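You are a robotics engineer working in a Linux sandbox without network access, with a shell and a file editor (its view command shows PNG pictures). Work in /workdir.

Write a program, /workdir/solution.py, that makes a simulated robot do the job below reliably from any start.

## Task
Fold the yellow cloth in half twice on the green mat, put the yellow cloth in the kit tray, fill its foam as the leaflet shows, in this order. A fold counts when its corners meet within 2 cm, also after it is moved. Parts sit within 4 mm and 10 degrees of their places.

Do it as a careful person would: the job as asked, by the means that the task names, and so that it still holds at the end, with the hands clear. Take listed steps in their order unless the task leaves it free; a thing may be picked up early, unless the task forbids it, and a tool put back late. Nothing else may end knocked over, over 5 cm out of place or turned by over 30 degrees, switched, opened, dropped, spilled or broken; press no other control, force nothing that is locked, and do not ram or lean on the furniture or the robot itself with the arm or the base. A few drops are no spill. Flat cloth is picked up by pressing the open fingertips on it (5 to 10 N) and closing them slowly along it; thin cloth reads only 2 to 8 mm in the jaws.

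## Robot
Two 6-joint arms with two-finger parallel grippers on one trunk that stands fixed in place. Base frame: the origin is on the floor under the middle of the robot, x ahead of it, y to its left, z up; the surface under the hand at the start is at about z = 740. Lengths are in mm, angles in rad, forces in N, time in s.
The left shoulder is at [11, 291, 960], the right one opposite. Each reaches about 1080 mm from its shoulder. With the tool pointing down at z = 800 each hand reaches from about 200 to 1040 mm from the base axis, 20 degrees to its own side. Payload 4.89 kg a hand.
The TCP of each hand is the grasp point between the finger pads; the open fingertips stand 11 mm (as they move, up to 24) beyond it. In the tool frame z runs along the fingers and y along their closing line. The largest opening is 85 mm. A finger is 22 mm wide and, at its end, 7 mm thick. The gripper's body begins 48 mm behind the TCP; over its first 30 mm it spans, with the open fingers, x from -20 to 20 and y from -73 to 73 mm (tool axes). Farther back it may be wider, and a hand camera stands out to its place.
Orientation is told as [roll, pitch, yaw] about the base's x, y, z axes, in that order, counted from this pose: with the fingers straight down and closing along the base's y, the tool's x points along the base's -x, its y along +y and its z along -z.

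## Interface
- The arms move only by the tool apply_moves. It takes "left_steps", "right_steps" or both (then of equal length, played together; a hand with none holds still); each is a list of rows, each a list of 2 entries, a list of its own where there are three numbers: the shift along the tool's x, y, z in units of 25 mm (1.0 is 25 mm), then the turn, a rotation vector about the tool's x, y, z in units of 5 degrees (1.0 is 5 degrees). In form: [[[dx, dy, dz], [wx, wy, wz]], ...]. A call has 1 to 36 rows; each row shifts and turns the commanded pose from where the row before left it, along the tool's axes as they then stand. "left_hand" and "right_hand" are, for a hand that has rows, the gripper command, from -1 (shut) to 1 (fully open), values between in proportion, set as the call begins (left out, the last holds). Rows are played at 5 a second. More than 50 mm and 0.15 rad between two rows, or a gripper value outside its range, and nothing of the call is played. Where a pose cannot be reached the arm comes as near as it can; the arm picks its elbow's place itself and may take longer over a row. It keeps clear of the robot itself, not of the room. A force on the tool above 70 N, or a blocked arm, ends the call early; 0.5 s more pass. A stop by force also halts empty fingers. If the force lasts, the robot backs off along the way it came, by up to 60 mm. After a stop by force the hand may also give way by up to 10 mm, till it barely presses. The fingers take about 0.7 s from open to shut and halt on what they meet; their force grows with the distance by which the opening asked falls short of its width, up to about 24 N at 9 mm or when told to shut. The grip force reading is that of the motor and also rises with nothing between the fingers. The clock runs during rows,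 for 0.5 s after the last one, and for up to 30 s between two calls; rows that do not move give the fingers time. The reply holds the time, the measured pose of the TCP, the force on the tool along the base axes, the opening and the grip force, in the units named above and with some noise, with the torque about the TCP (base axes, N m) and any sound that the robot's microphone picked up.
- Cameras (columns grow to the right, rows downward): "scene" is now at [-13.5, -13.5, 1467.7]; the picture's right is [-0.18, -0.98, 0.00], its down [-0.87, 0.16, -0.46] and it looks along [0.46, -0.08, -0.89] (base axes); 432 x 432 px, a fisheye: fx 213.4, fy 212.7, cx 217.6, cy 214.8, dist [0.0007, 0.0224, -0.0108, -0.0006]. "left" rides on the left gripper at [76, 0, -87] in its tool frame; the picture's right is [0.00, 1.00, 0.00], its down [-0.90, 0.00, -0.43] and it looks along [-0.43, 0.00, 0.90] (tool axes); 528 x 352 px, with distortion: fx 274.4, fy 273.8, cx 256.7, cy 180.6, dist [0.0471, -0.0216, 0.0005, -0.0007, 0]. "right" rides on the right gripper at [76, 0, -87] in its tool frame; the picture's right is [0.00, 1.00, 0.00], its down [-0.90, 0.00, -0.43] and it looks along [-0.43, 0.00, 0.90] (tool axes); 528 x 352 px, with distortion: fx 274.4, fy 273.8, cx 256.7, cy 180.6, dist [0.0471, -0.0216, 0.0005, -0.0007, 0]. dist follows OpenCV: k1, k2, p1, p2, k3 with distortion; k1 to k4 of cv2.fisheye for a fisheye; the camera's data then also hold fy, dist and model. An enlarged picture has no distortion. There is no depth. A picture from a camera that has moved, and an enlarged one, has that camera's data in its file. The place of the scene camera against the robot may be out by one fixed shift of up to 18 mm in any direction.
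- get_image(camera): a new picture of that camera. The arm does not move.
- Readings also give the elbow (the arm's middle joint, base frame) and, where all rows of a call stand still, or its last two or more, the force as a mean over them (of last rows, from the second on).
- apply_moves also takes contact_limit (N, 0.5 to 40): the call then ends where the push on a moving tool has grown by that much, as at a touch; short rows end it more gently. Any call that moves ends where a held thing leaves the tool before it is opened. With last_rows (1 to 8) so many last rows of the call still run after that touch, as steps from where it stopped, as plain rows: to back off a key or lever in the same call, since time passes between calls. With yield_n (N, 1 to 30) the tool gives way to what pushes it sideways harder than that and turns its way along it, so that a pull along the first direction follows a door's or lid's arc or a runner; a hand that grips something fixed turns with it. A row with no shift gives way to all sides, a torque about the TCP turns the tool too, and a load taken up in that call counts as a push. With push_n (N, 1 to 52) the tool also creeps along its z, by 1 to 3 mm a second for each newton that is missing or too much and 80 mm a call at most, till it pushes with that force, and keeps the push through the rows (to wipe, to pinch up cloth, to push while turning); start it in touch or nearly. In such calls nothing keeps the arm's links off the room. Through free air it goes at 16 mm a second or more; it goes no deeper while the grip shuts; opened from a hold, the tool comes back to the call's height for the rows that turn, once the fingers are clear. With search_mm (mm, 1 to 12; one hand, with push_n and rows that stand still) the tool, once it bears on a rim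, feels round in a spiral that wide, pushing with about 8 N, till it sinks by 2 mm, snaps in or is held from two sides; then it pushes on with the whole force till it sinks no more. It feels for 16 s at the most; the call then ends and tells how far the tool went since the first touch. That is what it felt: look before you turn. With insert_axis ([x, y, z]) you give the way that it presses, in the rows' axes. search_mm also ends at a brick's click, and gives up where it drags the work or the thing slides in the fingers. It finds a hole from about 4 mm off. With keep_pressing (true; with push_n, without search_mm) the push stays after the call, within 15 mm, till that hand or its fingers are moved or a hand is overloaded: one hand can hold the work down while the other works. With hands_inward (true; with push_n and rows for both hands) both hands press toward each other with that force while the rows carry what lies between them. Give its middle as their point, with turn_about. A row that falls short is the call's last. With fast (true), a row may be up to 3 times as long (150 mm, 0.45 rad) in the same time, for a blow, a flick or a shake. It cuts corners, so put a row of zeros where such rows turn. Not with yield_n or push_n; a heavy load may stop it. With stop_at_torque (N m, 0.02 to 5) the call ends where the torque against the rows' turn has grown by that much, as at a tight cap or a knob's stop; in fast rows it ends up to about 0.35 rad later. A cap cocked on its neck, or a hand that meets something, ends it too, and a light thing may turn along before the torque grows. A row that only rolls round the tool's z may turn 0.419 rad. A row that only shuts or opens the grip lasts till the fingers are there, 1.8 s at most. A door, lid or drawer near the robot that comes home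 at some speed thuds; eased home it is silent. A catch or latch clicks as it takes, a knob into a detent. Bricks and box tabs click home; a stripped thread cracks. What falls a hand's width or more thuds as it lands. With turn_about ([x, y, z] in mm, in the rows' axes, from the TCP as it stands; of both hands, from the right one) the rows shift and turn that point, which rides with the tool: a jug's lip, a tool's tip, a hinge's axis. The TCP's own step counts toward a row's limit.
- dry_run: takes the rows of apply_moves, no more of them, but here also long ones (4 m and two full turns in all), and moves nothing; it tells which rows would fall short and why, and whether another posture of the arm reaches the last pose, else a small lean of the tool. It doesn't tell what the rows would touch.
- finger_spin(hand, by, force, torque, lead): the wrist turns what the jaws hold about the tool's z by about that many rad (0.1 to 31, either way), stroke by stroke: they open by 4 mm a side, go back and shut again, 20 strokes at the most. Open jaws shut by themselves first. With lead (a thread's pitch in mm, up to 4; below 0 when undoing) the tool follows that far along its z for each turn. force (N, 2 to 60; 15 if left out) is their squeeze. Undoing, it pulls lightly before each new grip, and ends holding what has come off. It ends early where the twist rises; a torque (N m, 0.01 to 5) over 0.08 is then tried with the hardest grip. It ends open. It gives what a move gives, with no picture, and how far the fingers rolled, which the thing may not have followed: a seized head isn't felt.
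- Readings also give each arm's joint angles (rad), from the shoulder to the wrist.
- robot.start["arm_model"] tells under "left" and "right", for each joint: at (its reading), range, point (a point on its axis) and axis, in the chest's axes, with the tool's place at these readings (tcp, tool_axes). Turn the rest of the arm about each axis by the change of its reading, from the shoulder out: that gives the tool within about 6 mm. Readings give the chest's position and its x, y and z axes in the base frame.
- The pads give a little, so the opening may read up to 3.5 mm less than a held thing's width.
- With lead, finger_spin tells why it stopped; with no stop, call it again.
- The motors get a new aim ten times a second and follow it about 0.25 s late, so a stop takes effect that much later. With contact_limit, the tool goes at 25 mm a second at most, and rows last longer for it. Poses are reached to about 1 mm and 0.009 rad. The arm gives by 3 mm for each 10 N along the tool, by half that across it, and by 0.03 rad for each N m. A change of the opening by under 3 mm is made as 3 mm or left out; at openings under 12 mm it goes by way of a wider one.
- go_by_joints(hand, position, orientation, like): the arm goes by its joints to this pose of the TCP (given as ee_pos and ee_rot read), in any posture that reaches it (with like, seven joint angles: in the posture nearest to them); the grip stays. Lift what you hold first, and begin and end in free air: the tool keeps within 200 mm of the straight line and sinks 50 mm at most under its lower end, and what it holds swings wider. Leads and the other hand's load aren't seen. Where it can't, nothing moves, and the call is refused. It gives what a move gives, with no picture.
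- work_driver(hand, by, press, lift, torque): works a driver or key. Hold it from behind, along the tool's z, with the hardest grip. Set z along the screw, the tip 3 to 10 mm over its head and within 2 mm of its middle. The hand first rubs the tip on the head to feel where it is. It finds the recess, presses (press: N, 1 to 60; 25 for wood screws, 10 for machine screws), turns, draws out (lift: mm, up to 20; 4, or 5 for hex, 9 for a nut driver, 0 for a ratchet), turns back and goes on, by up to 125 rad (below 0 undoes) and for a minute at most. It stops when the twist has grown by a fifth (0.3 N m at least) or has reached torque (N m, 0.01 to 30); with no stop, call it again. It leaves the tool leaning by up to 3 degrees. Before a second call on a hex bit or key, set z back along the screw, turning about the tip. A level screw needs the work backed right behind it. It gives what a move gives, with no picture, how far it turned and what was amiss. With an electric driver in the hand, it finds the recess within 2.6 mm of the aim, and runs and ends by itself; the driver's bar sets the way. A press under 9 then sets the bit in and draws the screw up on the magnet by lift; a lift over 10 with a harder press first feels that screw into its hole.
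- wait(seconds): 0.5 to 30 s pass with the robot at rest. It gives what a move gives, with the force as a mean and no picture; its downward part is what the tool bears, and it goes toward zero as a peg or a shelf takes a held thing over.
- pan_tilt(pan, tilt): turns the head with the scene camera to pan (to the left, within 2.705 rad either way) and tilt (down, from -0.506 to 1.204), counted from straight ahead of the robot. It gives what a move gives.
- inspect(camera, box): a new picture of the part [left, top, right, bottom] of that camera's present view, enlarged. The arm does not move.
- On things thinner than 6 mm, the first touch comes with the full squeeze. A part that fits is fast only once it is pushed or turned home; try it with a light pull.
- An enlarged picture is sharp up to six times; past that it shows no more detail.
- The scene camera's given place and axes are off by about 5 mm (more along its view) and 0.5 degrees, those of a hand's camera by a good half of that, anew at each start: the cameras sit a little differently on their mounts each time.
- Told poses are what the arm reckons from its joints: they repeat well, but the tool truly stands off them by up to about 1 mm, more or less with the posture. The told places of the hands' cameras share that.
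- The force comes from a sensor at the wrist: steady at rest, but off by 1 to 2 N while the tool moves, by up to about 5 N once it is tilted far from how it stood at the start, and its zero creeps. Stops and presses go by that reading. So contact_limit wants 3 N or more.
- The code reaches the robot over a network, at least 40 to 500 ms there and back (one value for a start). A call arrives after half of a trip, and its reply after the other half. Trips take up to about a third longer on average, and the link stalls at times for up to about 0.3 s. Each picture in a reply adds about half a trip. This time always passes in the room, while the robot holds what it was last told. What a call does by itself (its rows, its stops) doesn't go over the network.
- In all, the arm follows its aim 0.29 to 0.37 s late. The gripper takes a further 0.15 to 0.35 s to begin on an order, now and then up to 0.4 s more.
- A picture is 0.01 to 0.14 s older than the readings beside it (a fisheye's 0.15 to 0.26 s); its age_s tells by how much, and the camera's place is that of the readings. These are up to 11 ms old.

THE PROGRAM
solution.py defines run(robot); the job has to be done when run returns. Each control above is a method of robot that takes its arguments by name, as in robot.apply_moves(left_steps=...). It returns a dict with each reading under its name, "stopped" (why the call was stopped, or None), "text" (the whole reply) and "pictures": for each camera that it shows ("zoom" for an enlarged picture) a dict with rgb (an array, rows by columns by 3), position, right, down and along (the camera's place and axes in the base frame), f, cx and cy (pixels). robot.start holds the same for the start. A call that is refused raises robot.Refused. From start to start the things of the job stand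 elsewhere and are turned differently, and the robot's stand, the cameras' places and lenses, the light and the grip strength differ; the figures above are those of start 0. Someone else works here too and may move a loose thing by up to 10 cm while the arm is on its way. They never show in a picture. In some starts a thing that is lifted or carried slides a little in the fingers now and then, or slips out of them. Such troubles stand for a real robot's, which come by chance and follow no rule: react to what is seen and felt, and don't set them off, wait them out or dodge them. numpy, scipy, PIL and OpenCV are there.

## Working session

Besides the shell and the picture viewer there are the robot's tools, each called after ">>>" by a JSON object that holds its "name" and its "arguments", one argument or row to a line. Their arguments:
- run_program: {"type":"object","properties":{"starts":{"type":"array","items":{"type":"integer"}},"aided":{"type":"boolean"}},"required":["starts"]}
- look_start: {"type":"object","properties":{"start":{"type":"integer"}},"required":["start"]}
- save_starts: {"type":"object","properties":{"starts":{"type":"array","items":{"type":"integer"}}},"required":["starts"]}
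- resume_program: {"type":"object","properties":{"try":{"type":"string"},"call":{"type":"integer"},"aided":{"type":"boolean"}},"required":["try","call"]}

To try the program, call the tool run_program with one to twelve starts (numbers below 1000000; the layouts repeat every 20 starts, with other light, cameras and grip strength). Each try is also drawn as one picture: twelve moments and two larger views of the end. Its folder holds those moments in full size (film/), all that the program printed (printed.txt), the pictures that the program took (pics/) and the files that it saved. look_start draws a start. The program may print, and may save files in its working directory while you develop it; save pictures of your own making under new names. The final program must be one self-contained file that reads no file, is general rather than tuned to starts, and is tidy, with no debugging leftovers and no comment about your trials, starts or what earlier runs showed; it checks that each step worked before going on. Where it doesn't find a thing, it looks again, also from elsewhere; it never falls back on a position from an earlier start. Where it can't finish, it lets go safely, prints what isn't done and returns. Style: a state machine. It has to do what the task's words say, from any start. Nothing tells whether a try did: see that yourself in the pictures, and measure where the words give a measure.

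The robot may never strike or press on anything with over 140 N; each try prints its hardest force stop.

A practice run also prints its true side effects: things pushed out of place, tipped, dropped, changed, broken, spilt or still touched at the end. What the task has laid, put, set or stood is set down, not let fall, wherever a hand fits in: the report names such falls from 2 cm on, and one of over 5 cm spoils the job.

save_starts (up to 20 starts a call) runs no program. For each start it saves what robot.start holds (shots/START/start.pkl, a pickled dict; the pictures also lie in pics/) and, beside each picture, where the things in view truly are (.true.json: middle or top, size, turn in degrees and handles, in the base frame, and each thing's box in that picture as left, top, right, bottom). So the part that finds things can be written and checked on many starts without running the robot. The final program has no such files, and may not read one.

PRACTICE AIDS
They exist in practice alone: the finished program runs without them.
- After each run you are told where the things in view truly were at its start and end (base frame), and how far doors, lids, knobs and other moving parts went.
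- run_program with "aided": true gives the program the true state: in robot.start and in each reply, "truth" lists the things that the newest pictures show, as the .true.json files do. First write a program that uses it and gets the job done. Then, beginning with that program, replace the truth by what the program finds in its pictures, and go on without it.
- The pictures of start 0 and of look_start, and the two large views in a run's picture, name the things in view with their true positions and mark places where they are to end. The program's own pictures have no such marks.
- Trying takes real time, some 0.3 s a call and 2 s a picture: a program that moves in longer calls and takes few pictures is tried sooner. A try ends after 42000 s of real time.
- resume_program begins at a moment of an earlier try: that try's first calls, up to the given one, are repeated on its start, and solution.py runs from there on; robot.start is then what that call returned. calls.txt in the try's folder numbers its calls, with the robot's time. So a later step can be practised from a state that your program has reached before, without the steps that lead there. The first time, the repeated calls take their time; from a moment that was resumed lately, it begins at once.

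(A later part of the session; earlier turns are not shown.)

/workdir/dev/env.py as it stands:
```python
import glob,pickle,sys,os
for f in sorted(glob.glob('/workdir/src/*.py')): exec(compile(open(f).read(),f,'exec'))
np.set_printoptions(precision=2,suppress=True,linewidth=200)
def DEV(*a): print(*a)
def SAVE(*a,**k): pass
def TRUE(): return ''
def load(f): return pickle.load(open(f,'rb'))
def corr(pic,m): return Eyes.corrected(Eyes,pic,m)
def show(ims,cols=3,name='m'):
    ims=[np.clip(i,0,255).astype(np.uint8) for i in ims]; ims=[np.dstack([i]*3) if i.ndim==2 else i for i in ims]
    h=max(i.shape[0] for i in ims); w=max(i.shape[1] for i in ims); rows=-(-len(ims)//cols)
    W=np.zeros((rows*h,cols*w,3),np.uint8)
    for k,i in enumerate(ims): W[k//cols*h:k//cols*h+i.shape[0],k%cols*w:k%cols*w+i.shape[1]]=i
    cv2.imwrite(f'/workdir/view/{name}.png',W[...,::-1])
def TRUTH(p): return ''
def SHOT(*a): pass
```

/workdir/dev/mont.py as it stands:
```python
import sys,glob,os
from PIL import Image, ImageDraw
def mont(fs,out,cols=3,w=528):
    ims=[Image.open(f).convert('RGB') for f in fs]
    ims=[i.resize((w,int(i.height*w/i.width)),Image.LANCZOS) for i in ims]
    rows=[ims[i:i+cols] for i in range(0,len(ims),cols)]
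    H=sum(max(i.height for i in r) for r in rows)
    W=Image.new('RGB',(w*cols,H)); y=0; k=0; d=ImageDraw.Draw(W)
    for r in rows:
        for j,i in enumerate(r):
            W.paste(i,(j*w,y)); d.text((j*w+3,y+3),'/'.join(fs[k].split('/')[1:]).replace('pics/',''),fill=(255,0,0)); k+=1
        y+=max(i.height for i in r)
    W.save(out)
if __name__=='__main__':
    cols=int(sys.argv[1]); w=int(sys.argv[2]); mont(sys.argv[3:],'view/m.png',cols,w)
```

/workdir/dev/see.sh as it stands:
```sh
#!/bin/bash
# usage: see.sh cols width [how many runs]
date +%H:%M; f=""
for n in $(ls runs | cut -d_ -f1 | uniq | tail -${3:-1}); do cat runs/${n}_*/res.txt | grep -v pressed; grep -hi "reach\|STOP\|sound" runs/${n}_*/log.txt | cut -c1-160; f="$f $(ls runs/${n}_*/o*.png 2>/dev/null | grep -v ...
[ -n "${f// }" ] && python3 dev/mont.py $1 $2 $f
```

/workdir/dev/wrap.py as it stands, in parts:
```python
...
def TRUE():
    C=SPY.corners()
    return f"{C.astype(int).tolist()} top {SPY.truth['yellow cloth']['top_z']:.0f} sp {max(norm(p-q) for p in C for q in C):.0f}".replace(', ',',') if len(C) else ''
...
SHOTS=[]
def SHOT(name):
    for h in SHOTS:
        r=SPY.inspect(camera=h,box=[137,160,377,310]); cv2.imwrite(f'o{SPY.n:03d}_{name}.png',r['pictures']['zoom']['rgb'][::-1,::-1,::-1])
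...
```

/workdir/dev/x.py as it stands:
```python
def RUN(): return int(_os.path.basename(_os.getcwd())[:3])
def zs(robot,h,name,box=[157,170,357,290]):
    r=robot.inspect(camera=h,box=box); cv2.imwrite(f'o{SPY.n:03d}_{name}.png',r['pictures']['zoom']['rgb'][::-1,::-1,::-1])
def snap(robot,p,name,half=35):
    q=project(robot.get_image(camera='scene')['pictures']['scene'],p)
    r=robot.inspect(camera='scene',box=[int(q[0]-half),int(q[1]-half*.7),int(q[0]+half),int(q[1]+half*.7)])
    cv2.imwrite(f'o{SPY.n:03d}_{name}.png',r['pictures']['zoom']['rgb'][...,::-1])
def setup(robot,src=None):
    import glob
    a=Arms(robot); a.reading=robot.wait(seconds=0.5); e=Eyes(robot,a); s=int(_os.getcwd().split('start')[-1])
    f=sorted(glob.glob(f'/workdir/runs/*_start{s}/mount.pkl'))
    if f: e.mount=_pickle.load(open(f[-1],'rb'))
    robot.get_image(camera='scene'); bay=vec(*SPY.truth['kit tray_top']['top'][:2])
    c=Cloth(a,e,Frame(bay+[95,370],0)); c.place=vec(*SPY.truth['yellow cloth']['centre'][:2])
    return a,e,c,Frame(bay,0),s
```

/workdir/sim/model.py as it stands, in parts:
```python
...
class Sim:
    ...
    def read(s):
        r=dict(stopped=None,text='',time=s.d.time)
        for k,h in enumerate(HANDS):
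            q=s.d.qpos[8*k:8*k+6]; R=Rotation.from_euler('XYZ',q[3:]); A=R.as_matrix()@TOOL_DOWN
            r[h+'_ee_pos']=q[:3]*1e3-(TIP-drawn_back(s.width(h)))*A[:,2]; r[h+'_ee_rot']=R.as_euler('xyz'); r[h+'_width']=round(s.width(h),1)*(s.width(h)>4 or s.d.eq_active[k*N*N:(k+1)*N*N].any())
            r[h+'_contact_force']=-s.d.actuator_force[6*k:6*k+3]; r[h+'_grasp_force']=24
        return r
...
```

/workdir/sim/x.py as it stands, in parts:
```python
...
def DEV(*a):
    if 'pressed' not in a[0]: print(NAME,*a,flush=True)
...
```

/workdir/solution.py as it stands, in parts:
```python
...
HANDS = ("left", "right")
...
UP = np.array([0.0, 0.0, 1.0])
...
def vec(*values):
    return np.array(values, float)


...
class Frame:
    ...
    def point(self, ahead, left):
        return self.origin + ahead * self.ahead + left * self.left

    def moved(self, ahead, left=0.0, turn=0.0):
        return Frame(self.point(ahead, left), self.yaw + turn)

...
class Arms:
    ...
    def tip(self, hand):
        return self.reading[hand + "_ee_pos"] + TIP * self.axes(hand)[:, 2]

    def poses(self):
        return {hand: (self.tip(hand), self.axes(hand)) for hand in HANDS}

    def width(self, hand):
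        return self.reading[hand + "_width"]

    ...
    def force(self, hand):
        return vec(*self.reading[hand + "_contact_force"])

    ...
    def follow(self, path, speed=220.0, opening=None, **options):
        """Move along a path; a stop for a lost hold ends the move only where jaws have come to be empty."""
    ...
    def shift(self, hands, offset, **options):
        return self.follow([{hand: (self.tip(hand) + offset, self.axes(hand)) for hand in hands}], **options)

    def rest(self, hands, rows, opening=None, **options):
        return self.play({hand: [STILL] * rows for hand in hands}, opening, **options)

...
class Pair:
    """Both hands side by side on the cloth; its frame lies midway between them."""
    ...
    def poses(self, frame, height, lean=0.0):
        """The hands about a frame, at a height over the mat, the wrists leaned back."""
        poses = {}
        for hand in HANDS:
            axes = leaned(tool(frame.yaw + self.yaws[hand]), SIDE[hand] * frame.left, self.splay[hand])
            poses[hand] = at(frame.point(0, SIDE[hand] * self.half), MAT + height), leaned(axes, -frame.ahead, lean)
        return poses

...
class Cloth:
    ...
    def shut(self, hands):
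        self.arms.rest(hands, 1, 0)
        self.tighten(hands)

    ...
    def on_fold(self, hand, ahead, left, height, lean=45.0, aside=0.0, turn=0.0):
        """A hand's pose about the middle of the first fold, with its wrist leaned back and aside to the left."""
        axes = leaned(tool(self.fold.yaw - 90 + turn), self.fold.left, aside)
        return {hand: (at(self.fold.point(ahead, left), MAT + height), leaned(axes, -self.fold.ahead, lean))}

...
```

View /workdir/view/m.png

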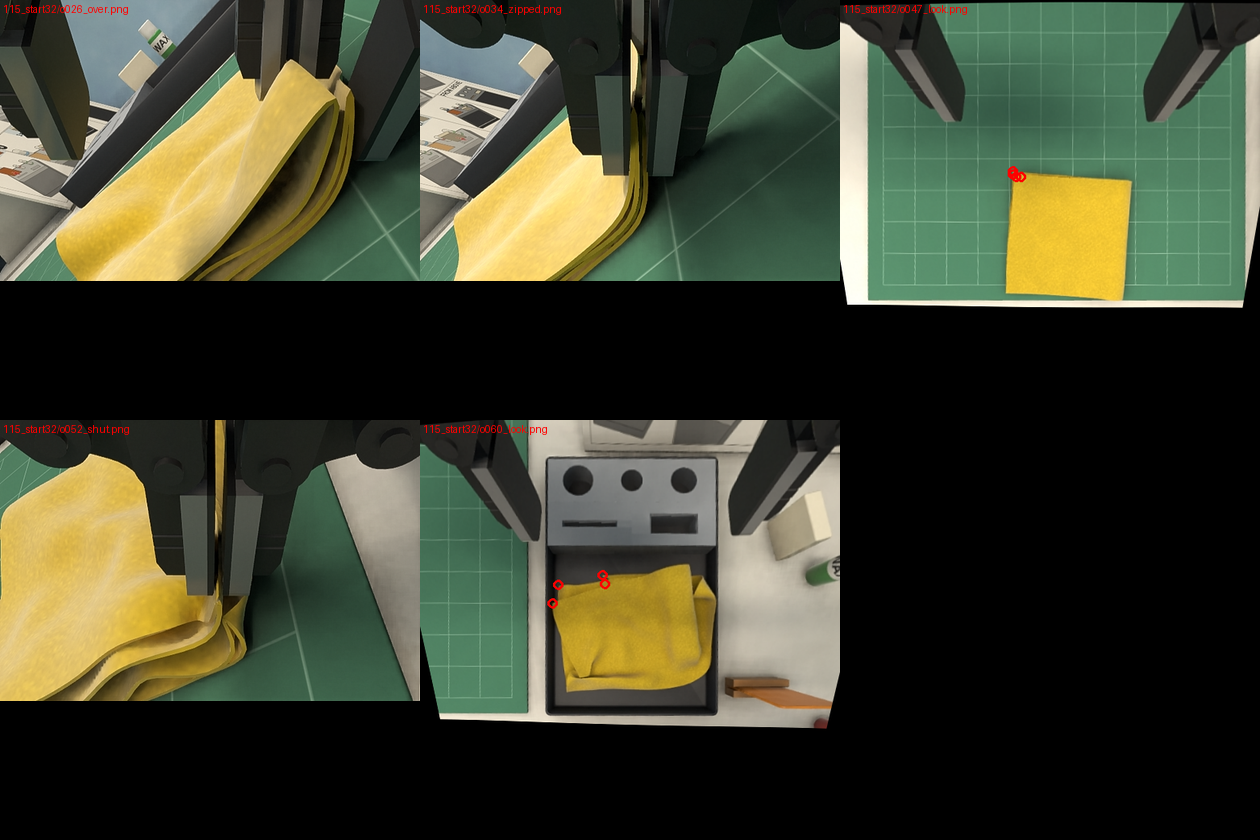

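```bash
cd /workdir && awk '/^41 /,/^53 /' runs/115_start32/log.txt | cut -c1-170; ls runs/115_start32 runs/115_start32/film runs/115_start32/pics | head -60
```

```text
41 t=218.1 r=448 square_up>hang_and_lay  {left_steps: 18, right_steps: 18}
     l [517.3, 248.9, 775.2] [ 35.3  -7.4 -95.1] F[-0.5, -0.5, 1.3] w4.0 g30.6
     r [517.4, 131.2, 774.9] [-35.2   0.1  90.2] F[0.3, 2.7, 0.5] w2.0 g31.2
     C [[662,260,745],[655,257,765],[654,247,748],[658,258,747]] top 772 sp 21
##   laid [[662,260,745],[655,257,765],[654,247,748],[658,258,747]] top 772 sp 21
42 t=220.7 r=469 square_up  {left_steps: 8, right_steps: 8}
     l [530.9, 248.9, 778.6] [ -4.2  -8.7 -89.2] F[4.5, -0.1, 7.4] w4.4 g30.6
     r [529.6, 132.2, 778.1] [ 4.6  0.1 90. ] F[2.4, 1.0, 6.0] w2.0 g31.3
     C [[660,256,745],[653,253,764],[653,244,748],[656,255,747]] top 771 sp 20
43 t=223.7 r=492 square_up  {left_steps: 1, right_steps: 1, left_hand: -0.62, right_hand: -0.62}
     l [531.3, 248.7, 781.6] [ -4.2  -8.8 -89.2] F[-0.5, 0.4, 0.1] w15.6 g0.2
     r [530.2, 132.3, 780.7] [ 4.7 -0.1 89.9] F[-0.7, -0.1, 0.0] w16.1 g0.0
     C [[657,254,745],[653,249,763],[651,242,748],[653,252,747]] top 773 sp 19
44 t=225.7 r=502 square_up  {left_steps: 5, right_steps: 5}
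     l [528.8, 248.8, 804.2] [ -4.7  -8.7 -89.1] F[-0.3, 0.3, 0.6] w15.6 g0.0
     r [528.3, 131.0, 804.9] [ 5.2 -0.1 89.9] F[-0.4, -0.1, -0.5] w16.1 g0.1
     C [[651,250,745],[646,246,763],[645,238,748],[647,248,747]] top 794 sp 19
45 t=230.3 r=510 look>look>travel  {left_steps: 18, right_steps: 18, left_hand: 1.0, right_hand: 1.0}
     l [641.7, 188.9, 940.2] [-0.4 15.3 -0.4] F[0.4, 0.7, 0.5] w84.7 g0.1
     r [520.1, -289.6, 994.6] [ 0.  -0.2 40.1] F[-0.9, 0.3, -0.5] w85.1 g0.0
     C [[638,235,745],[631,230,762],[631,224,748],[634,234,747]] top 765 sp 19
46 t=231.5 r=511 square_up>look>look  {left_steps: 1}
     l [641.7, 189.0, 940.3] [-0.5 15.2 -0.5] F[0.5, 0.9, 0.5] w84.7 g0.0
     C [[638,235,745],[631,230,762],[631,224,748],[634,234,747]] top 765 sp 19
47 t=231.5 r=511 look>look>picture get_image {camera: left}
## look 22314 [153. 151.] -3.9 [[638,235,745],[631,230,762],[631,224,748],[634,234,747]] top 765 sp 19
## FOLD2 19.1
48 t=237.0 r=515 stow>travel  {left_steps: 19, right_steps: 19, left_hand: -0.15, right_hand: -0.15}
     l [478.9, 226.6, 810.6] [ 35.3  -7.2 -99.1] F[-2.0, 1.7, 0.3] w36.1 g0.1
     r [472.1, 114.3, 809.0] [-34.9   0.4  85.8] F[-1.0, 1.7, -1.1] w36.3 g0.1
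     C [[638,235,745],[631,230,762],[631,224,748],[634,234,747]] top 765 sp 19
49 t=238.9 r=516 stow  {left_steps: 5, right_steps: 5}
     l [478.4, 226.9, 779.6] [ 35.3  -7.2 -99.1] F[-1.3, 0.7, 0.2] w36.1 g0.1
     r [471.1, 114.3, 779.6] [-34.9  -0.1  85.8] F[-1.4, 1.7, -1.3] w36.3 g0.0
     C [[638,235,745],[631,230,762],[631,224,748],[634,234,747]] top 765 sp 19
50 t=241.0 r=521 stow  {left_steps: 5, right_steps: 5}
     l [494.1, 226.5, 779.6] [ 35.3  -7.2 -99.1] F[-2.1, 0.6, 0.0] w36.1 g0.0
     r [485.3, 112.5, 779.8] [-34.9  -0.1  85.9] F[-1.6, 1.4, -1.2] w36.3 g0.0
     C [[638,235,745],[631,230,762],[632,224,748],[634,234,747]] top 765 sp 19
51 t=242.8 r=531 stow>shut  {left_steps: 1, right_steps: 1, left_hand: -1.0, right_hand: -1.0}
     l [493.9, 226.3, 779.7] [ 35.3  -7.3 -99.6] F[-2.1, 0.4, 0.6] w2.0 g30.9
     r [485.2, 112.5, 779.7] [-35.4  -0.1  85.8] F[-1.7, 1.9, -1.0] w1.5 g30.8
     C [[638,235,745],[624,235,760],[636,225,747],[634,234,747]] top 766 sp 21
52 t=242.8 r=534 stow>SHOT inspect {camera: left, box: [137, 160, 377, 310]}
##   shut [2.0, 1.5] [[638,235,745],[624,235,760],[636,225,747],[634,234,747]] top 766 sp 21
53 t=249.5 r=571 stow  {left_steps: 26, right_steps: 26}
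runs/115_start32:
calls.txt
film
film.png
log.txt
o005_look.png
o026_over.png
o034_zipped.png
o047_look.png
o052_shut.png
o060_look.png
p002.pkl
p005.pkl
p026.pkl
p034.pkl
p047.pkl
p052.pkl
p060.pkl
pics
printed.txt
res.txt
solution.py

runs/115_start32/film:
00_0s.png
01_19s.png
02_37s.png
03_55s.png
04_77s.png
05_94s.png
06_123s.png
07_141s.png
08_168s.png
09_198s.png
10_237s.png
11_267s.png

runs/115_start32/pics:
083_left.json
083_left.png
085_scene.json
085_scene.png
088_left.json
088_left.png
114_zoom.json
114_zoom.png
124_zoom.json
124_zoom.png
139_left.json
139_left.png
145_zoom.json
145_zoom.png
155_left.json
155_left.png
```

```bash
cd /workdir && sed -n '100,106p' runs/115_start32/calls.txt | cut -c1-120; cat > dev/a2.py <<'E'
def run(robot):
    a,e,c,bay,s=setup(robot); SHOTS.extend(HANDS)
    pair=Pair(c.fold.point(0,135),c.fold.point(0,22),(9,0)); g=pair.frame
    SHOT('laid')
    a.follow([pair.poses(g,13,0),pair.poses(g.moved(2),15,-30)],speed=60); DEV('crease',[a.force(h) for h in HANDS],TRUE()); SHOT('crease')
    a.follow([pair.poses(g,13,15)],speed=60); a.rest(HANDS,1,22); DEV('open',TRUE()); SHOT('open')
    a.follow([pair.poses(g.moved(-20),30,15)],speed=60); DEV('off',TRUE()); SHOT('off')
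E
cat src/*.py dev/x.py dev/a2.py dev/wrap.py > solution.py
```

```text
100 209.8 s apply_moves
101 212.1 s apply_moves
102 213.5 s apply_moves
103 218.1 s apply_moves
104 220.7 s apply_moves
105 223.7 s apply_moves
106 225.7 s apply_moves
```

>>> {"name": "resume_program", "arguments": {
  "try": "115_start32",
  "call": 103,
  "aided": true
}}

```text
start 32: the program ran to its end; ended at 236 s after 14 calls; force stops 0; side effects: microfibre is still touched; picture: runs/116_start32/film.png
truly, at the start (base frame, mm): yellow cloth middle [701.0, 238.0, 763.0], its own corners [[696.0, 281.0, 745.0], [611.0, 266.0, 745.0], [772.0, 154.0, 745.0], [843.0, 282.0, 746.0]], 33% lying open; green mat top [675.0, 180.0, 744.0], turned 90.0 degrees; kit tray top [580.0, -190.0, 744.0], turned -90.0 degrees; blue spray bottle middle [337.0, -281.0, 789.0], turned 79.0 degrees; red primer bottle middle [458.0, -436.0, 774.0], turned 142.0 degrees; green wax tube middle [650.0, -427.0, 780.0], turned 102.0 degrees; pocket squeegee middle [509.0, -345.0, 789.0], turned -90.0 degrees; felt block middle [695.0, -379.0, 770.0], turned -166.0 degrees; kit tray middle [630.0, -190.0, 755.0], turned -90.0 degrees; cleaning kit leaflet middle [902.0, -343.0, 873.0], turned -91.0 degrees
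truly, at the end (base frame, mm): yellow cloth middle [567.0, 180.0, 752.0], its own corners [[642.0, 246.0, 745.0], [639.0, 241.0, 762.0], [638.0, 234.0, 748.0], [639.0, 245.0, 747.0]], 26% lying open; green mat top [675.0, 180.0, 744.0], turned 90.0 degrees; kit tray top [580.0, -190.0, 744.0], turned -90.0 degrees; kit tray middle [630.0, -190.0, 755.0], turned -90.0 degrees
```

```bash
cd /workdir && bash dev/see.sh 4 380
```

```text
00:50
5 crease [array([ 0.9, -1.8,  1.4]), array([1. , 0.7, 1.9])] [[650,259,745],[647,255,764],[646,246,748],[648,257,747]] top 774 sp 20
9 open [[650,259,745],[649,254,762],[648,247,748],[648,257,747]] top 774 sp 18
12 off [[642,246,745],[639,241,762],[638,234,748],[639,245,747]] top 785 sp 18
```

View /workdir/view/m.png

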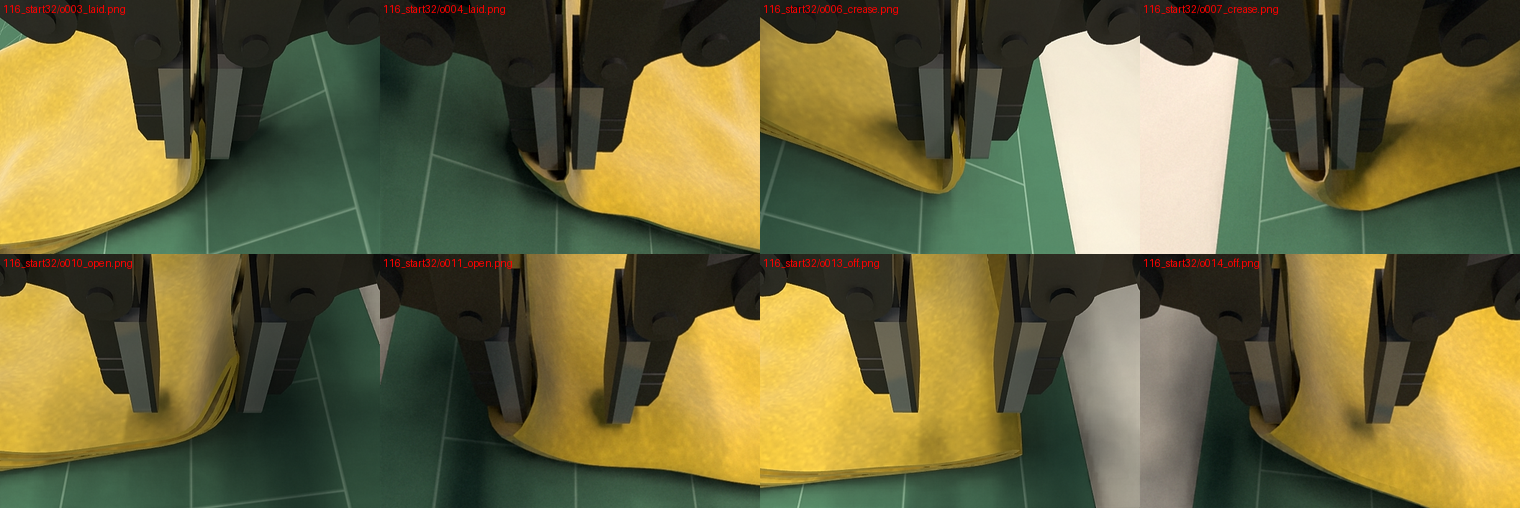

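```bash
cd /workdir; cat > dev/a2.py <<'E'
def run(robot):
    a,e,c,bay,s=setup(robot); SHOTS.append('left'); back={117:4,118:7}[RUN()]
    a.rest(['right'],1,14); a.follow([c.on_fold('right',*k,35,turn=180) for k in ((-2,36,14),(-25,36,45),(-25,-6,70))],speed=60); DEV('out',TRUE())
    a.rest(['left'],1,12); a.follow([c.on_fold('left',-back,135,11,35)],speed=40); c.shut(['left']); SHOT('grip')
    a.follow([c.on_fold('left',2,135,8,0),c.on_fold('left',6,135,7,-20)],speed=60); DEV('crease',a.tip('left'),a.force('left'),a.width('left'),TRUE()); SHOT('crease')
    a.rest(['left'],1,16); a.shift(['left'],30*UP,speed=60); DEV('off',TRUE())
    a.follow([c.on_fold('left',0,185,35,0,45)],speed=100,opening=70); SHOT('side')
E
cat src/*.py dev/x.py dev/a2.py dev/wrap.py > solution.py
```

```text
(no output)
```

>>> {"name": "resume_program", "arguments": {
  "try": "115_start32",
  "call": 103,
  "aided": true
}}

```text
start 32: the program crashed; ended at 220 s after 2 calls; force stops 0; side effects: microfibre is still touched; picture: runs/117_start32/film.png
truly, at the start (base frame, mm): yellow cloth middle [701.0, 238.0, 763.0], its own corners [[696.0, 281.0, 745.0], [611.0, 266.0, 745.0], [772.0, 154.0, 745.0], [843.0, 282.0, 746.0]], 33% lying open; green mat top [675.0, 180.0, 744.0], turned 90.0 degrees; kit tray top [580.0, -190.0, 744.0], turned -90.0 degrees; blue spray bottle middle [337.0, -281.0, 789.0], turned 79.0 degrees; red primer bottle middle [458.0, -436.0, 774.0], turned 142.0 degrees; green wax tube middle [650.0, -427.0, 780.0], turned 102.0 degrees; pocket squeegee middle [509.0, -345.0, 789.0], turned -90.0 degrees; felt block middle [695.0, -379.0, 770.0], turned -166.0 degrees; kit tray middle [630.0, -190.0, 755.0], turned -90.0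 degrees; cleaning kit leaflet middle [902.0, -343.0, 873.0], turned -91.0 degrees
truly, at the end (base frame, mm): yellow cloth middle [590.0, 190.0, 750.0], its own corners [[662.0, 260.0, 745.0], [655.0, 257.0, 765.0], [654.0, 247.0, 748.0], [658.0, 258.0, 747.0]], 25% lying open; green mat top [675.0, 180.0, 744.0], turned 90.0 degrees; kit tray middle [630.0, -190.0, 755.0], turned -90.0 degrees
Traceback (most recent call last):
  File "solution.py", line 1305, in run
    try: _run(SPY)
         ~~~~^^^^^
  File "solution.py", line 1242, in run
    a,e,c,bay,s=setup(robot); SHOTS.append('left'); back={117:4,118:7}[RUN()]
                ~~~~~^^^^^^^
  File "solution.py", line 1238, in setup
    robot.get_image(camera='scene'); bay=vec(*SPY.truth['kit tray_top']['top'][:2])
                                              ~~~~~~~~~^^^^^^^^^^^^^^^^
KeyError: 'kit tray_top'
```

>>> {"name": "resume_program", "arguments": {
  "try": "115_start32",
  "call": 103,
  "aided": true
}}

```text
start 32: the program crashed; ended at 220 s after 2 calls; force stops 0; side effects: microfibre is still touched; picture: runs/118_start32/film.png
truly, at the start (base frame, mm): yellow cloth middle [701.0, 238.0, 763.0], its own corners [[696.0, 281.0, 745.0], [611.0, 266.0, 745.0], [772.0, 154.0, 745.0], [843.0, 282.0, 746.0]], 33% lying open; green mat top [675.0, 180.0, 744.0], turned 90.0 degrees; kit tray top [580.0, -190.0, 744.0], turned -90.0 degrees; blue spray bottle middle [337.0, -281.0, 789.0], turned 79.0 degrees; red primer bottle middle [458.0, -436.0, 774.0], turned 142.0 degrees; green wax tube middle [650.0, -427.0, 780.0], turned 102.0 degrees; pocket squeegee middle [509.0, -345.0, 789.0], turned -90.0 degrees; felt block middle [695.0, -379.0, 770.0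], turned -166.0 degrees; kit tray middle [630.0, -190.0, 755.0], turned -90.0 degrees; cleaning kit leaflet middle [902.0, -343.0, 873.0], turned -91.0 degrees
truly, at the end (base frame, mm): yellow cloth middle [590.0, 190.0, 750.0], its own corners [[662.0, 260.0, 745.0], [655.0, 257.0, 765.0], [654.0, 247.0, 748.0], [658.0, 258.0, 747.0]], 25% lying open; green mat top [675.0, 180.0, 744.0], turned 90.0 degrees; kit tray middle [630.0, -190.0, 755.0], turned -90.0 degrees
Traceback (most recent call last):
  File "solution.py", line 1305, in run
    try: _run(SPY)
         ~~~~^^^^^
  File "solution.py", line 1242, in run
    a,e,c,bay,s=setup(robot); SHOTS.append('left'); back={117:4,118:7}[RUN()]
                ~~~~~^^^^^^^
  File "solution.py", line 1238, in setup
    robot.get_image(camera='scene'); bay=vec(*SPY.truth['kit tray_top']['top'][:2])
                                              ~~~~~~~~~^^^^^^^^^^^^^^^^
KeyError: 'kit tray_top'
```

```bash
cd /workdir && bash dev/see.sh 3 440 2
```

```text
00:54
```

View /workdir/view/m.png

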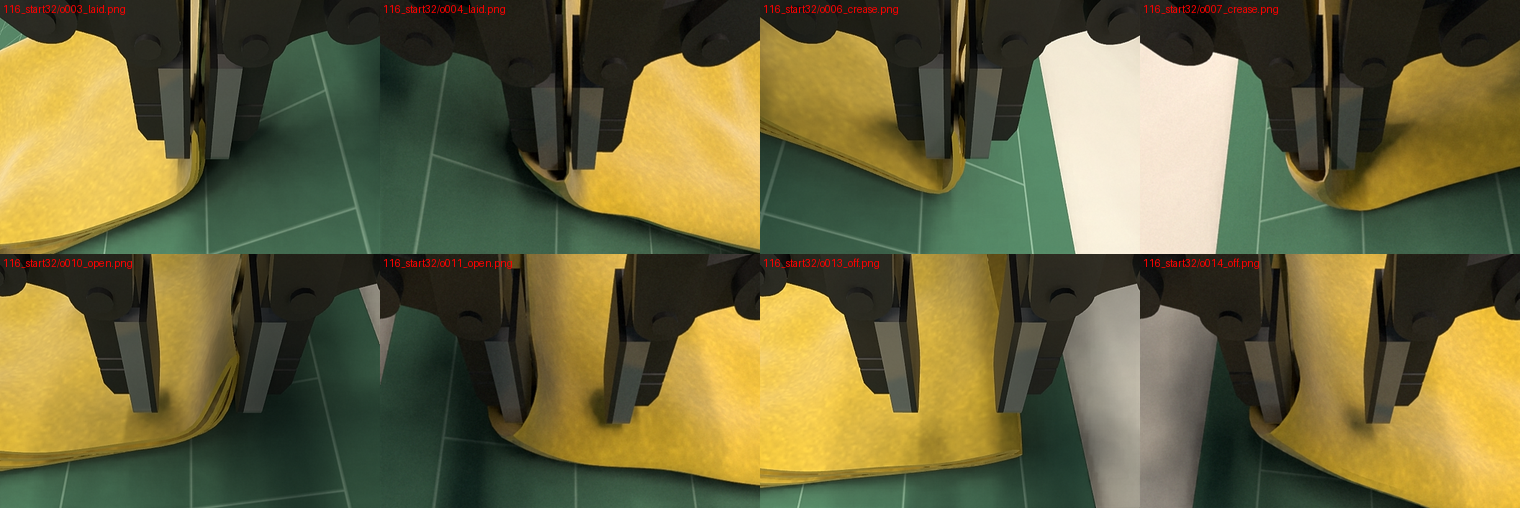

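```bash
cd /workdir && python3 - <<'E'
import json,glob,pickle
M={}
for s in range(20):
    for f in glob.glob(f'shots/{s}/**/*.true.json',recursive=True):
        d=json.load(open(f)); d=d if isinstance(d,list) else d.get('things',d)
        for t in d:
            if t['name']=='green mat': M[s]=t['top'][:2]
print(M)
p='dev/x.py'; s=open(p).read()
s=s.replace("bay=vec(*SPY.truth['kit tray_top']['top'][:2])","bay=vec(*MATS[s%20])-[95,370]")
s="MATS="+str([M[i] for i in range(20)])+"\n"+s
open(p,'w').write(s)
E
sed -i 's/{117:4,118:7}/{119:4,120:7}/' dev/a2.py; cat src/*.py dev/x.py dev/a2.py dev/wrap.py > solution.py
```

```text
{0: [775.0, 180.0], 1: [725.0, 180.0], 2: [725.0, 180.0], 3: [725.0, 180.0], 4: [675.0, 180.0], 5: [675.0, 180.0], 6: [775.0, 80.0], 7: [775.0, 130.0], 8: [725.0, 130.0], 9: [675.0, 180.0], 10: [725.0, 130.0], 11: [725.0, 180.0], 12: [675.0, 180.0], 15: [725.0, 80.0], 16: [725.0, 180.0], 17: [675.0, 130.0], 18: [725.0, 130.0], 19: [725.0, 180.0]}Traceback (most recent call last):
  File "<stdin>", line 11, in <module>
KeyError: 13
```

>>> {"name": "resume_program", "arguments": {
  "try": "115_start32",
  "call": 103,
  "aided": true
}}

```text
start 32: the program crashed; ended at 220 s after 2 calls; force stops 0; side effects: microfibre is still touched; picture: runs/119_start32/film.png
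truly, at the start (base frame, mm): yellow cloth middle [701.0, 238.0, 763.0], its own corners [[696.0, 281.0, 745.0], [611.0, 266.0, 745.0], [772.0, 154.0, 745.0], [843.0, 282.0, 746.0]], 33% lying open; green mat top [675.0, 180.0, 744.0], turned 90.0 degrees; kit tray top [580.0, -190.0, 744.0], turned -90.0 degrees; blue spray bottle middle [337.0, -281.0, 789.0], turned 79.0 degrees; red primer bottle middle [458.0, -436.0, 774.0], turned 142.0 degrees; green wax tube middle [650.0, -427.0, 780.0], turned 102.0 degrees; pocket squeegee middle [509.0, -345.0, 789.0], turned -90.0 degrees; felt block middle [695.0, -379.0, 770.0], turned -166.0 degrees; kit tray middle [630.0, -190.0, 755.0], turned -90.0 degrees; cleaning kit leaflet middle [902.0, -343.0, 873.0], turned -91.0 degrees
truly, at the end (base frame, mm): yellow cloth middle [590.0, 190.0, 750.0], its own corners [[662.0, 260.0, 745.0], [655.0, 257.0, 765.0], [654.0, 247.0, 748.0], [658.0, 258.0, 747.0]], 25% lying open; green mat top [675.0, 180.0, 744.0], turned 90.0 degrees; kit tray middle [630.0, -190.0, 755.0], turned -90.0 degrees
Traceback (most recent call last):
  File "solution.py", line 1305, in run
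    try: _run(SPY)
         ~~~~^^^^^
  File "solution.py", line 1242, in run
    a,e,c,bay,s=setup(robot); SHOTS.append('left'); back={119:4,120:7}[RUN()]
                ~~~~~^^^^^^^
  File "solution.py", line 1238, in setup
    robot.get_image(camera='scene'); bay=vec(*SPY.truth['kit tray_top']['top'][:2])
                                              ~~~~~~~~~^^^^^^^^^^^^^^^^
KeyError: 'kit tray_top'
```

>>> {"name": "resume_program", "arguments": {
  "try": "115_start32",
  "call": 103,
  "aided": true
}}

```text
start 32: the program crashed; ended at 220 s after 2 calls; force stops 0; side effects: microfibre is still touched; picture: runs/120_start32/film.png
truly, at the start (base frame, mm): yellow cloth middle [701.0, 238.0, 763.0], its own corners [[696.0, 281.0, 745.0], [611.0, 266.0, 745.0], [772.0, 154.0, 745.0], [843.0, 282.0, 746.0]], 33% lying open; green mat top [675.0, 180.0, 744.0], turned 90.0 degrees; kit tray top [580.0, -190.0, 744.0], turned -90.0 degrees; blue spray bottle middle [337.0, -281.0, 789.0], turned 79.0 degrees; red primer bottle middle [458.0, -436.0, 774.0], turned 142.0 degrees; green wax tube middle [650.0, -427.0, 780.0], turned 102.0 degrees; pocket squeegee middle [509.0, -345.0, 789.0], turned -90.0 degrees; felt block middle [695.0, -379.0, 770.0], turned -166.0 degrees; kit tray middle [630.0, -190.0, 755.0], turned -90.0 degrees; cleaning kit leaflet middle [902.0, -343.0, 873.0], turned -91.0 degrees
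truly, at the end (base frame, mm): yellow cloth middle [590.0, 190.0, 750.0], its own corners [[662.0, 260.0, 745.0], [655.0, 257.0, 765.0], [654.0, 247.0, 748.0], [658.0, 258.0, 747.0]], 25% lying open; green mat top [675.0, 180.0, 744.0], turned 90.0 degrees; kit tray middle [630.0, -190.0, 755.0], turned -90.0 degrees
Traceback (most recent call last):
  File "solution.py", line 1305, in run
    try: _run(SPY)
         ~~~~^^^^^
  File "solution.py", line 1242, in run
    a,e,c,bay,s=setup(robot); SHOTS.append('left'); back={119:4,120:7}[RUN()]
                ~~~~~^^^^^^^
  File "solution.py", line 1238, in setup
    robot.get_image(camera='scene'); bay=vec(*SPY.truth['kit tray_top']['top'][:2])
                                              ~~~~~~~~~^^^^^^^^^^^^^^^^
KeyError: 'kit tray_top'
```

```bash
cd /workdir && bash dev/see.sh 3 440 2
```

```text
00:58
```

View /workdir/view/m.png

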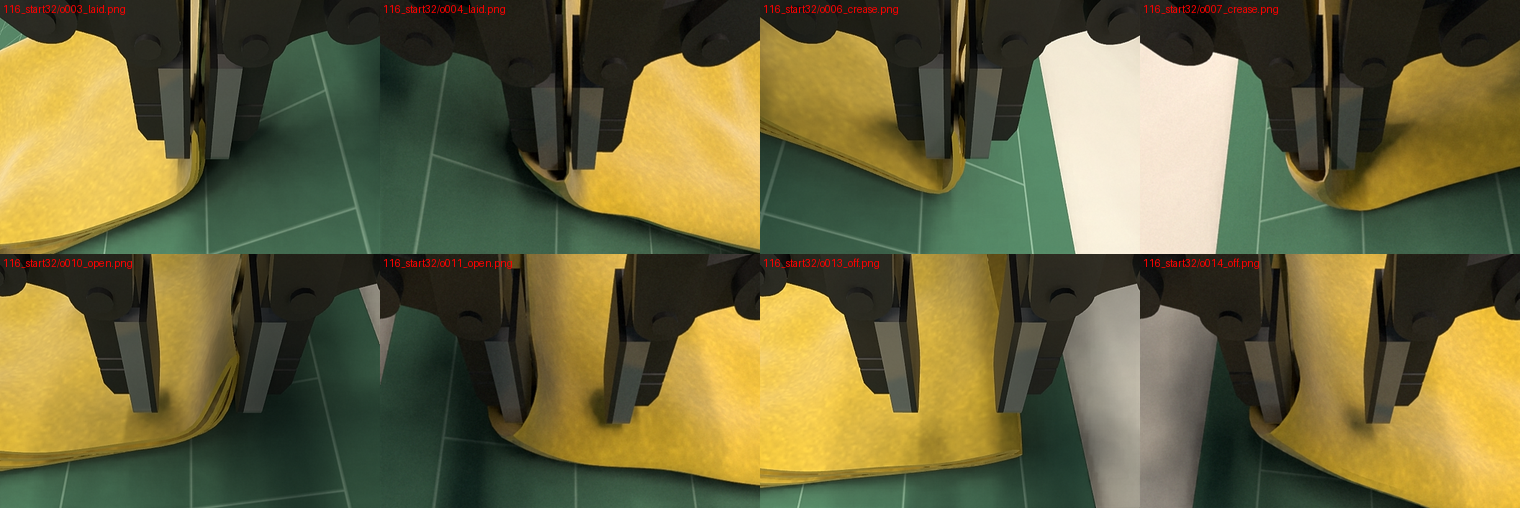

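```bash
cd /workdir && python3 - <<'E'
import json,glob,pickle
M={}
for s in range(20):
    for f in glob.glob(f'shots/{s}/**/*.true.json',recursive=True):
        d=json.load(open(f)); d=d if isinstance(d,list) else d.get('things',d)
        for t in d:
            if t['name']=='green mat': M[s]=t['top'][:2]
            if t['name']=='kit tray' and 'top' in t: M[s]=[t['top'][0]+95,t['top'][1]+370]
p='dev/x.py'; s=open(p).read()
s=s.replace("bay=vec(*SPY.truth['kit tray_top']['top'][:2])","bay=vec(*MATS[s%20])-[95,370]").replace("c.place=vec(*SPY.truth['yellow cloth']['centre'][:2])","c.place=vec(*SPY.truth.get('yellow cloth',{'centre':c.place})['centre'][:2])")
s="MATS="+str([M[i] for i in range(20)])+"\n"+s
open(p,'w').write(s)
E
sed -i 's/{119:4,120:7}\[RUN()\]/(7,4)[RUN()%2]/' dev/a2.py; cat src/*.py dev/x.py dev/a2.py dev/wrap.py > solution.py; head -c 400 dev/x.py; sed -i 's#^date +%H:%M; f=""#date +%H:%M; f=""; rm -f view/m.png#' dev/see.sh
```

```text
MATS=[[775.0, 180.0], [725.0, 180.0], [725.0, 180.0], [725.0, 180.0], [675.0, 180.0], [675.0, 180.0], [775.0, 80.0], [775.0, 130.0], [725.0, 130.0], [675.0, 180.0], [725.0, 130.0], [725.0, 180.0], [675.0, 180.0], [725.0, 180.0], [675.0, 80.0], [725.0, 80.0], [725.0, 180.0], [675.0, 130.0], [725.0, 130.0], [725.0, 180.0]]
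def RUN(): return int(_os.path.basename(_os.getcwd())[:3])
def zs(robot,h,nam
```

>>> {"name": "resume_program", "arguments": {
  "try": "115_start32",
  "call": 103,
  "aided": true
}}

```text
start 32: the program ran to its end; ended at 241 s after 14 calls; force stops 0; side effects: none; picture: runs/121_start32/film.png
truly, at the start (base frame, mm): yellow cloth middle [701.0, 238.0, 763.0], its own corners [[696.0, 281.0, 745.0], [611.0, 266.0, 745.0], [772.0, 154.0, 745.0], [843.0, 282.0, 746.0]], 33% lying open; green mat top [675.0, 180.0, 744.0], turned 90.0 degrees; kit tray top [580.0, -190.0, 744.0], turned -90.0 degrees; blue spray bottle middle [337.0, -281.0, 789.0], turned 79.0 degrees; red primer bottle middle [458.0, -436.0, 774.0], turned 142.0 degrees; green wax tube middle [650.0, -427.0, 780.0], turned 102.0 degrees; pocket squeegee middle [509.0, -345.0, 789.0], turned -90.0 degrees; felt block middle [695.0, -379.0, 770.0], turned -166.0 degrees; kit tray middle [630.0, -190.0, 755.0], turned -90.0 degrees; cleaning kit leaflet middle [902.0, -343.0, 873.0], turned -91.0 degrees
truly, at the end (base frame, mm): yellow cloth middle [591.0, 188.0, 749.0], its own corners [[662.0, 259.0, 745.0], [663.0, 249.0, 758.0], [660.0, 248.0, 747.0], [658.0, 257.0, 747.0]], 27% lying open; green mat top [675.0, 180.0, 744.0], turned 90.0 degrees; blue spray bottle middle [337.0, -281.0, 789.0], turned 79.0 degrees; red primer bottle middle [458.0, -436.0, 774.0], turned 142.0 degrees; green wax tube middle [650.0, -427.0, 780.0], turned 102.0 degrees; pocket squeegee middle [509.0, -345.0, 789.0], turned -90.0 degrees; felt block middle [695.0, -379.0, 770.0], turned -166.0 degrees; kit tray middle [630.0, -190.0, 755.0], turned -90.0 degrees
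```

>>> {"name": "resume_program", "arguments": {
  "try": "115_start32",
  "call": 103,
  "aided": true
}}

```text
start 32: the program ran to its end; ended at 241 s after 14 calls; force stops 0; side effects: none; picture: runs/122_start32/film.png
truly, at the start (base frame, mm): yellow cloth middle [701.0, 238.0, 763.0], its own corners [[696.0, 281.0, 745.0], [611.0, 266.0, 745.0], [772.0, 154.0, 745.0], [843.0, 282.0, 746.0]], 33% lying open; green mat top [675.0, 180.0, 744.0], turned 90.0 degrees; kit tray top [580.0, -190.0, 744.0], turned -90.0 degrees; blue spray bottle middle [337.0, -281.0, 789.0], turned 79.0 degrees; red primer bottle middle [458.0, -436.0, 774.0], turned 142.0 degrees; green wax tube middle [650.0, -427.0, 780.0], turned 102.0 degrees; pocket squeegee middle [509.0, -345.0, 789.0], turned -90.0 degrees; felt block middle [695.0, -379.0, 770.0], turned -166.0 degrees; kit tray middle [630.0, -190.0, 755.0], turned -90.0 degrees; cleaning kit leaflet middle [902.0, -343.0, 873.0], turned -91.0 degrees
truly, at the end (base frame, mm): yellow cloth middle [591.0, 188.0, 749.0], its own corners [[661.0, 259.0, 745.0], [663.0, 250.0, 759.0], [659.0, 248.0, 747.0], [657.0, 258.0, 747.0]], 27% lying open; green mat top [675.0, 180.0, 744.0], turned 90.0 degrees; blue spray bottle middle [337.0, -281.0, 789.0], turned 79.0 degrees; red primer bottle middle [458.0, -436.0, 774.0], turned 142.0 degrees; green wax tube middle [650.0, -427.0, 780.0], turned 102.0 degrees; pocket squeegee middle [509.0, -345.0, 789.0], turned -90.0 degrees; felt block middle [695.0, -379.0, 770.0], turned -166.0 degrees; kit tray middle [630.0, -190.0, 755.0], turned -90.0 degrees
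```

```bash
cd /workdir && bash dev/see.sh 3 440 2
```

```text
01:05
4 out [[661,259,745],[655,256,765],[654,247,748],[658,257,747]] top 768 sp 21
9 crease [535.1 244.  753.7] [-2.8  0.7  5.3] 3.5 [[661,259,745],[660,252,761],[658,247,748],[657,257,747]] top 767 sp 17
12 off [[662,259,745],[663,249,758],[660,248,747],[658,257,747]] top 766 sp 16
4 out [[661,259,745],[655,256,765],[654,247,748],[658,257,747]] top 768 sp 21
9 crease [535.3 244.4 751.7] [-0.8  0.5  4.1] 3.3 [[661,259,745],[661,251,760],[659,248,747],[657,257,747]] top 767 sp 17
12 off [[661,259,745],[663,250,759],[659,248,747],[657,258,747]] top 767 sp 17
```

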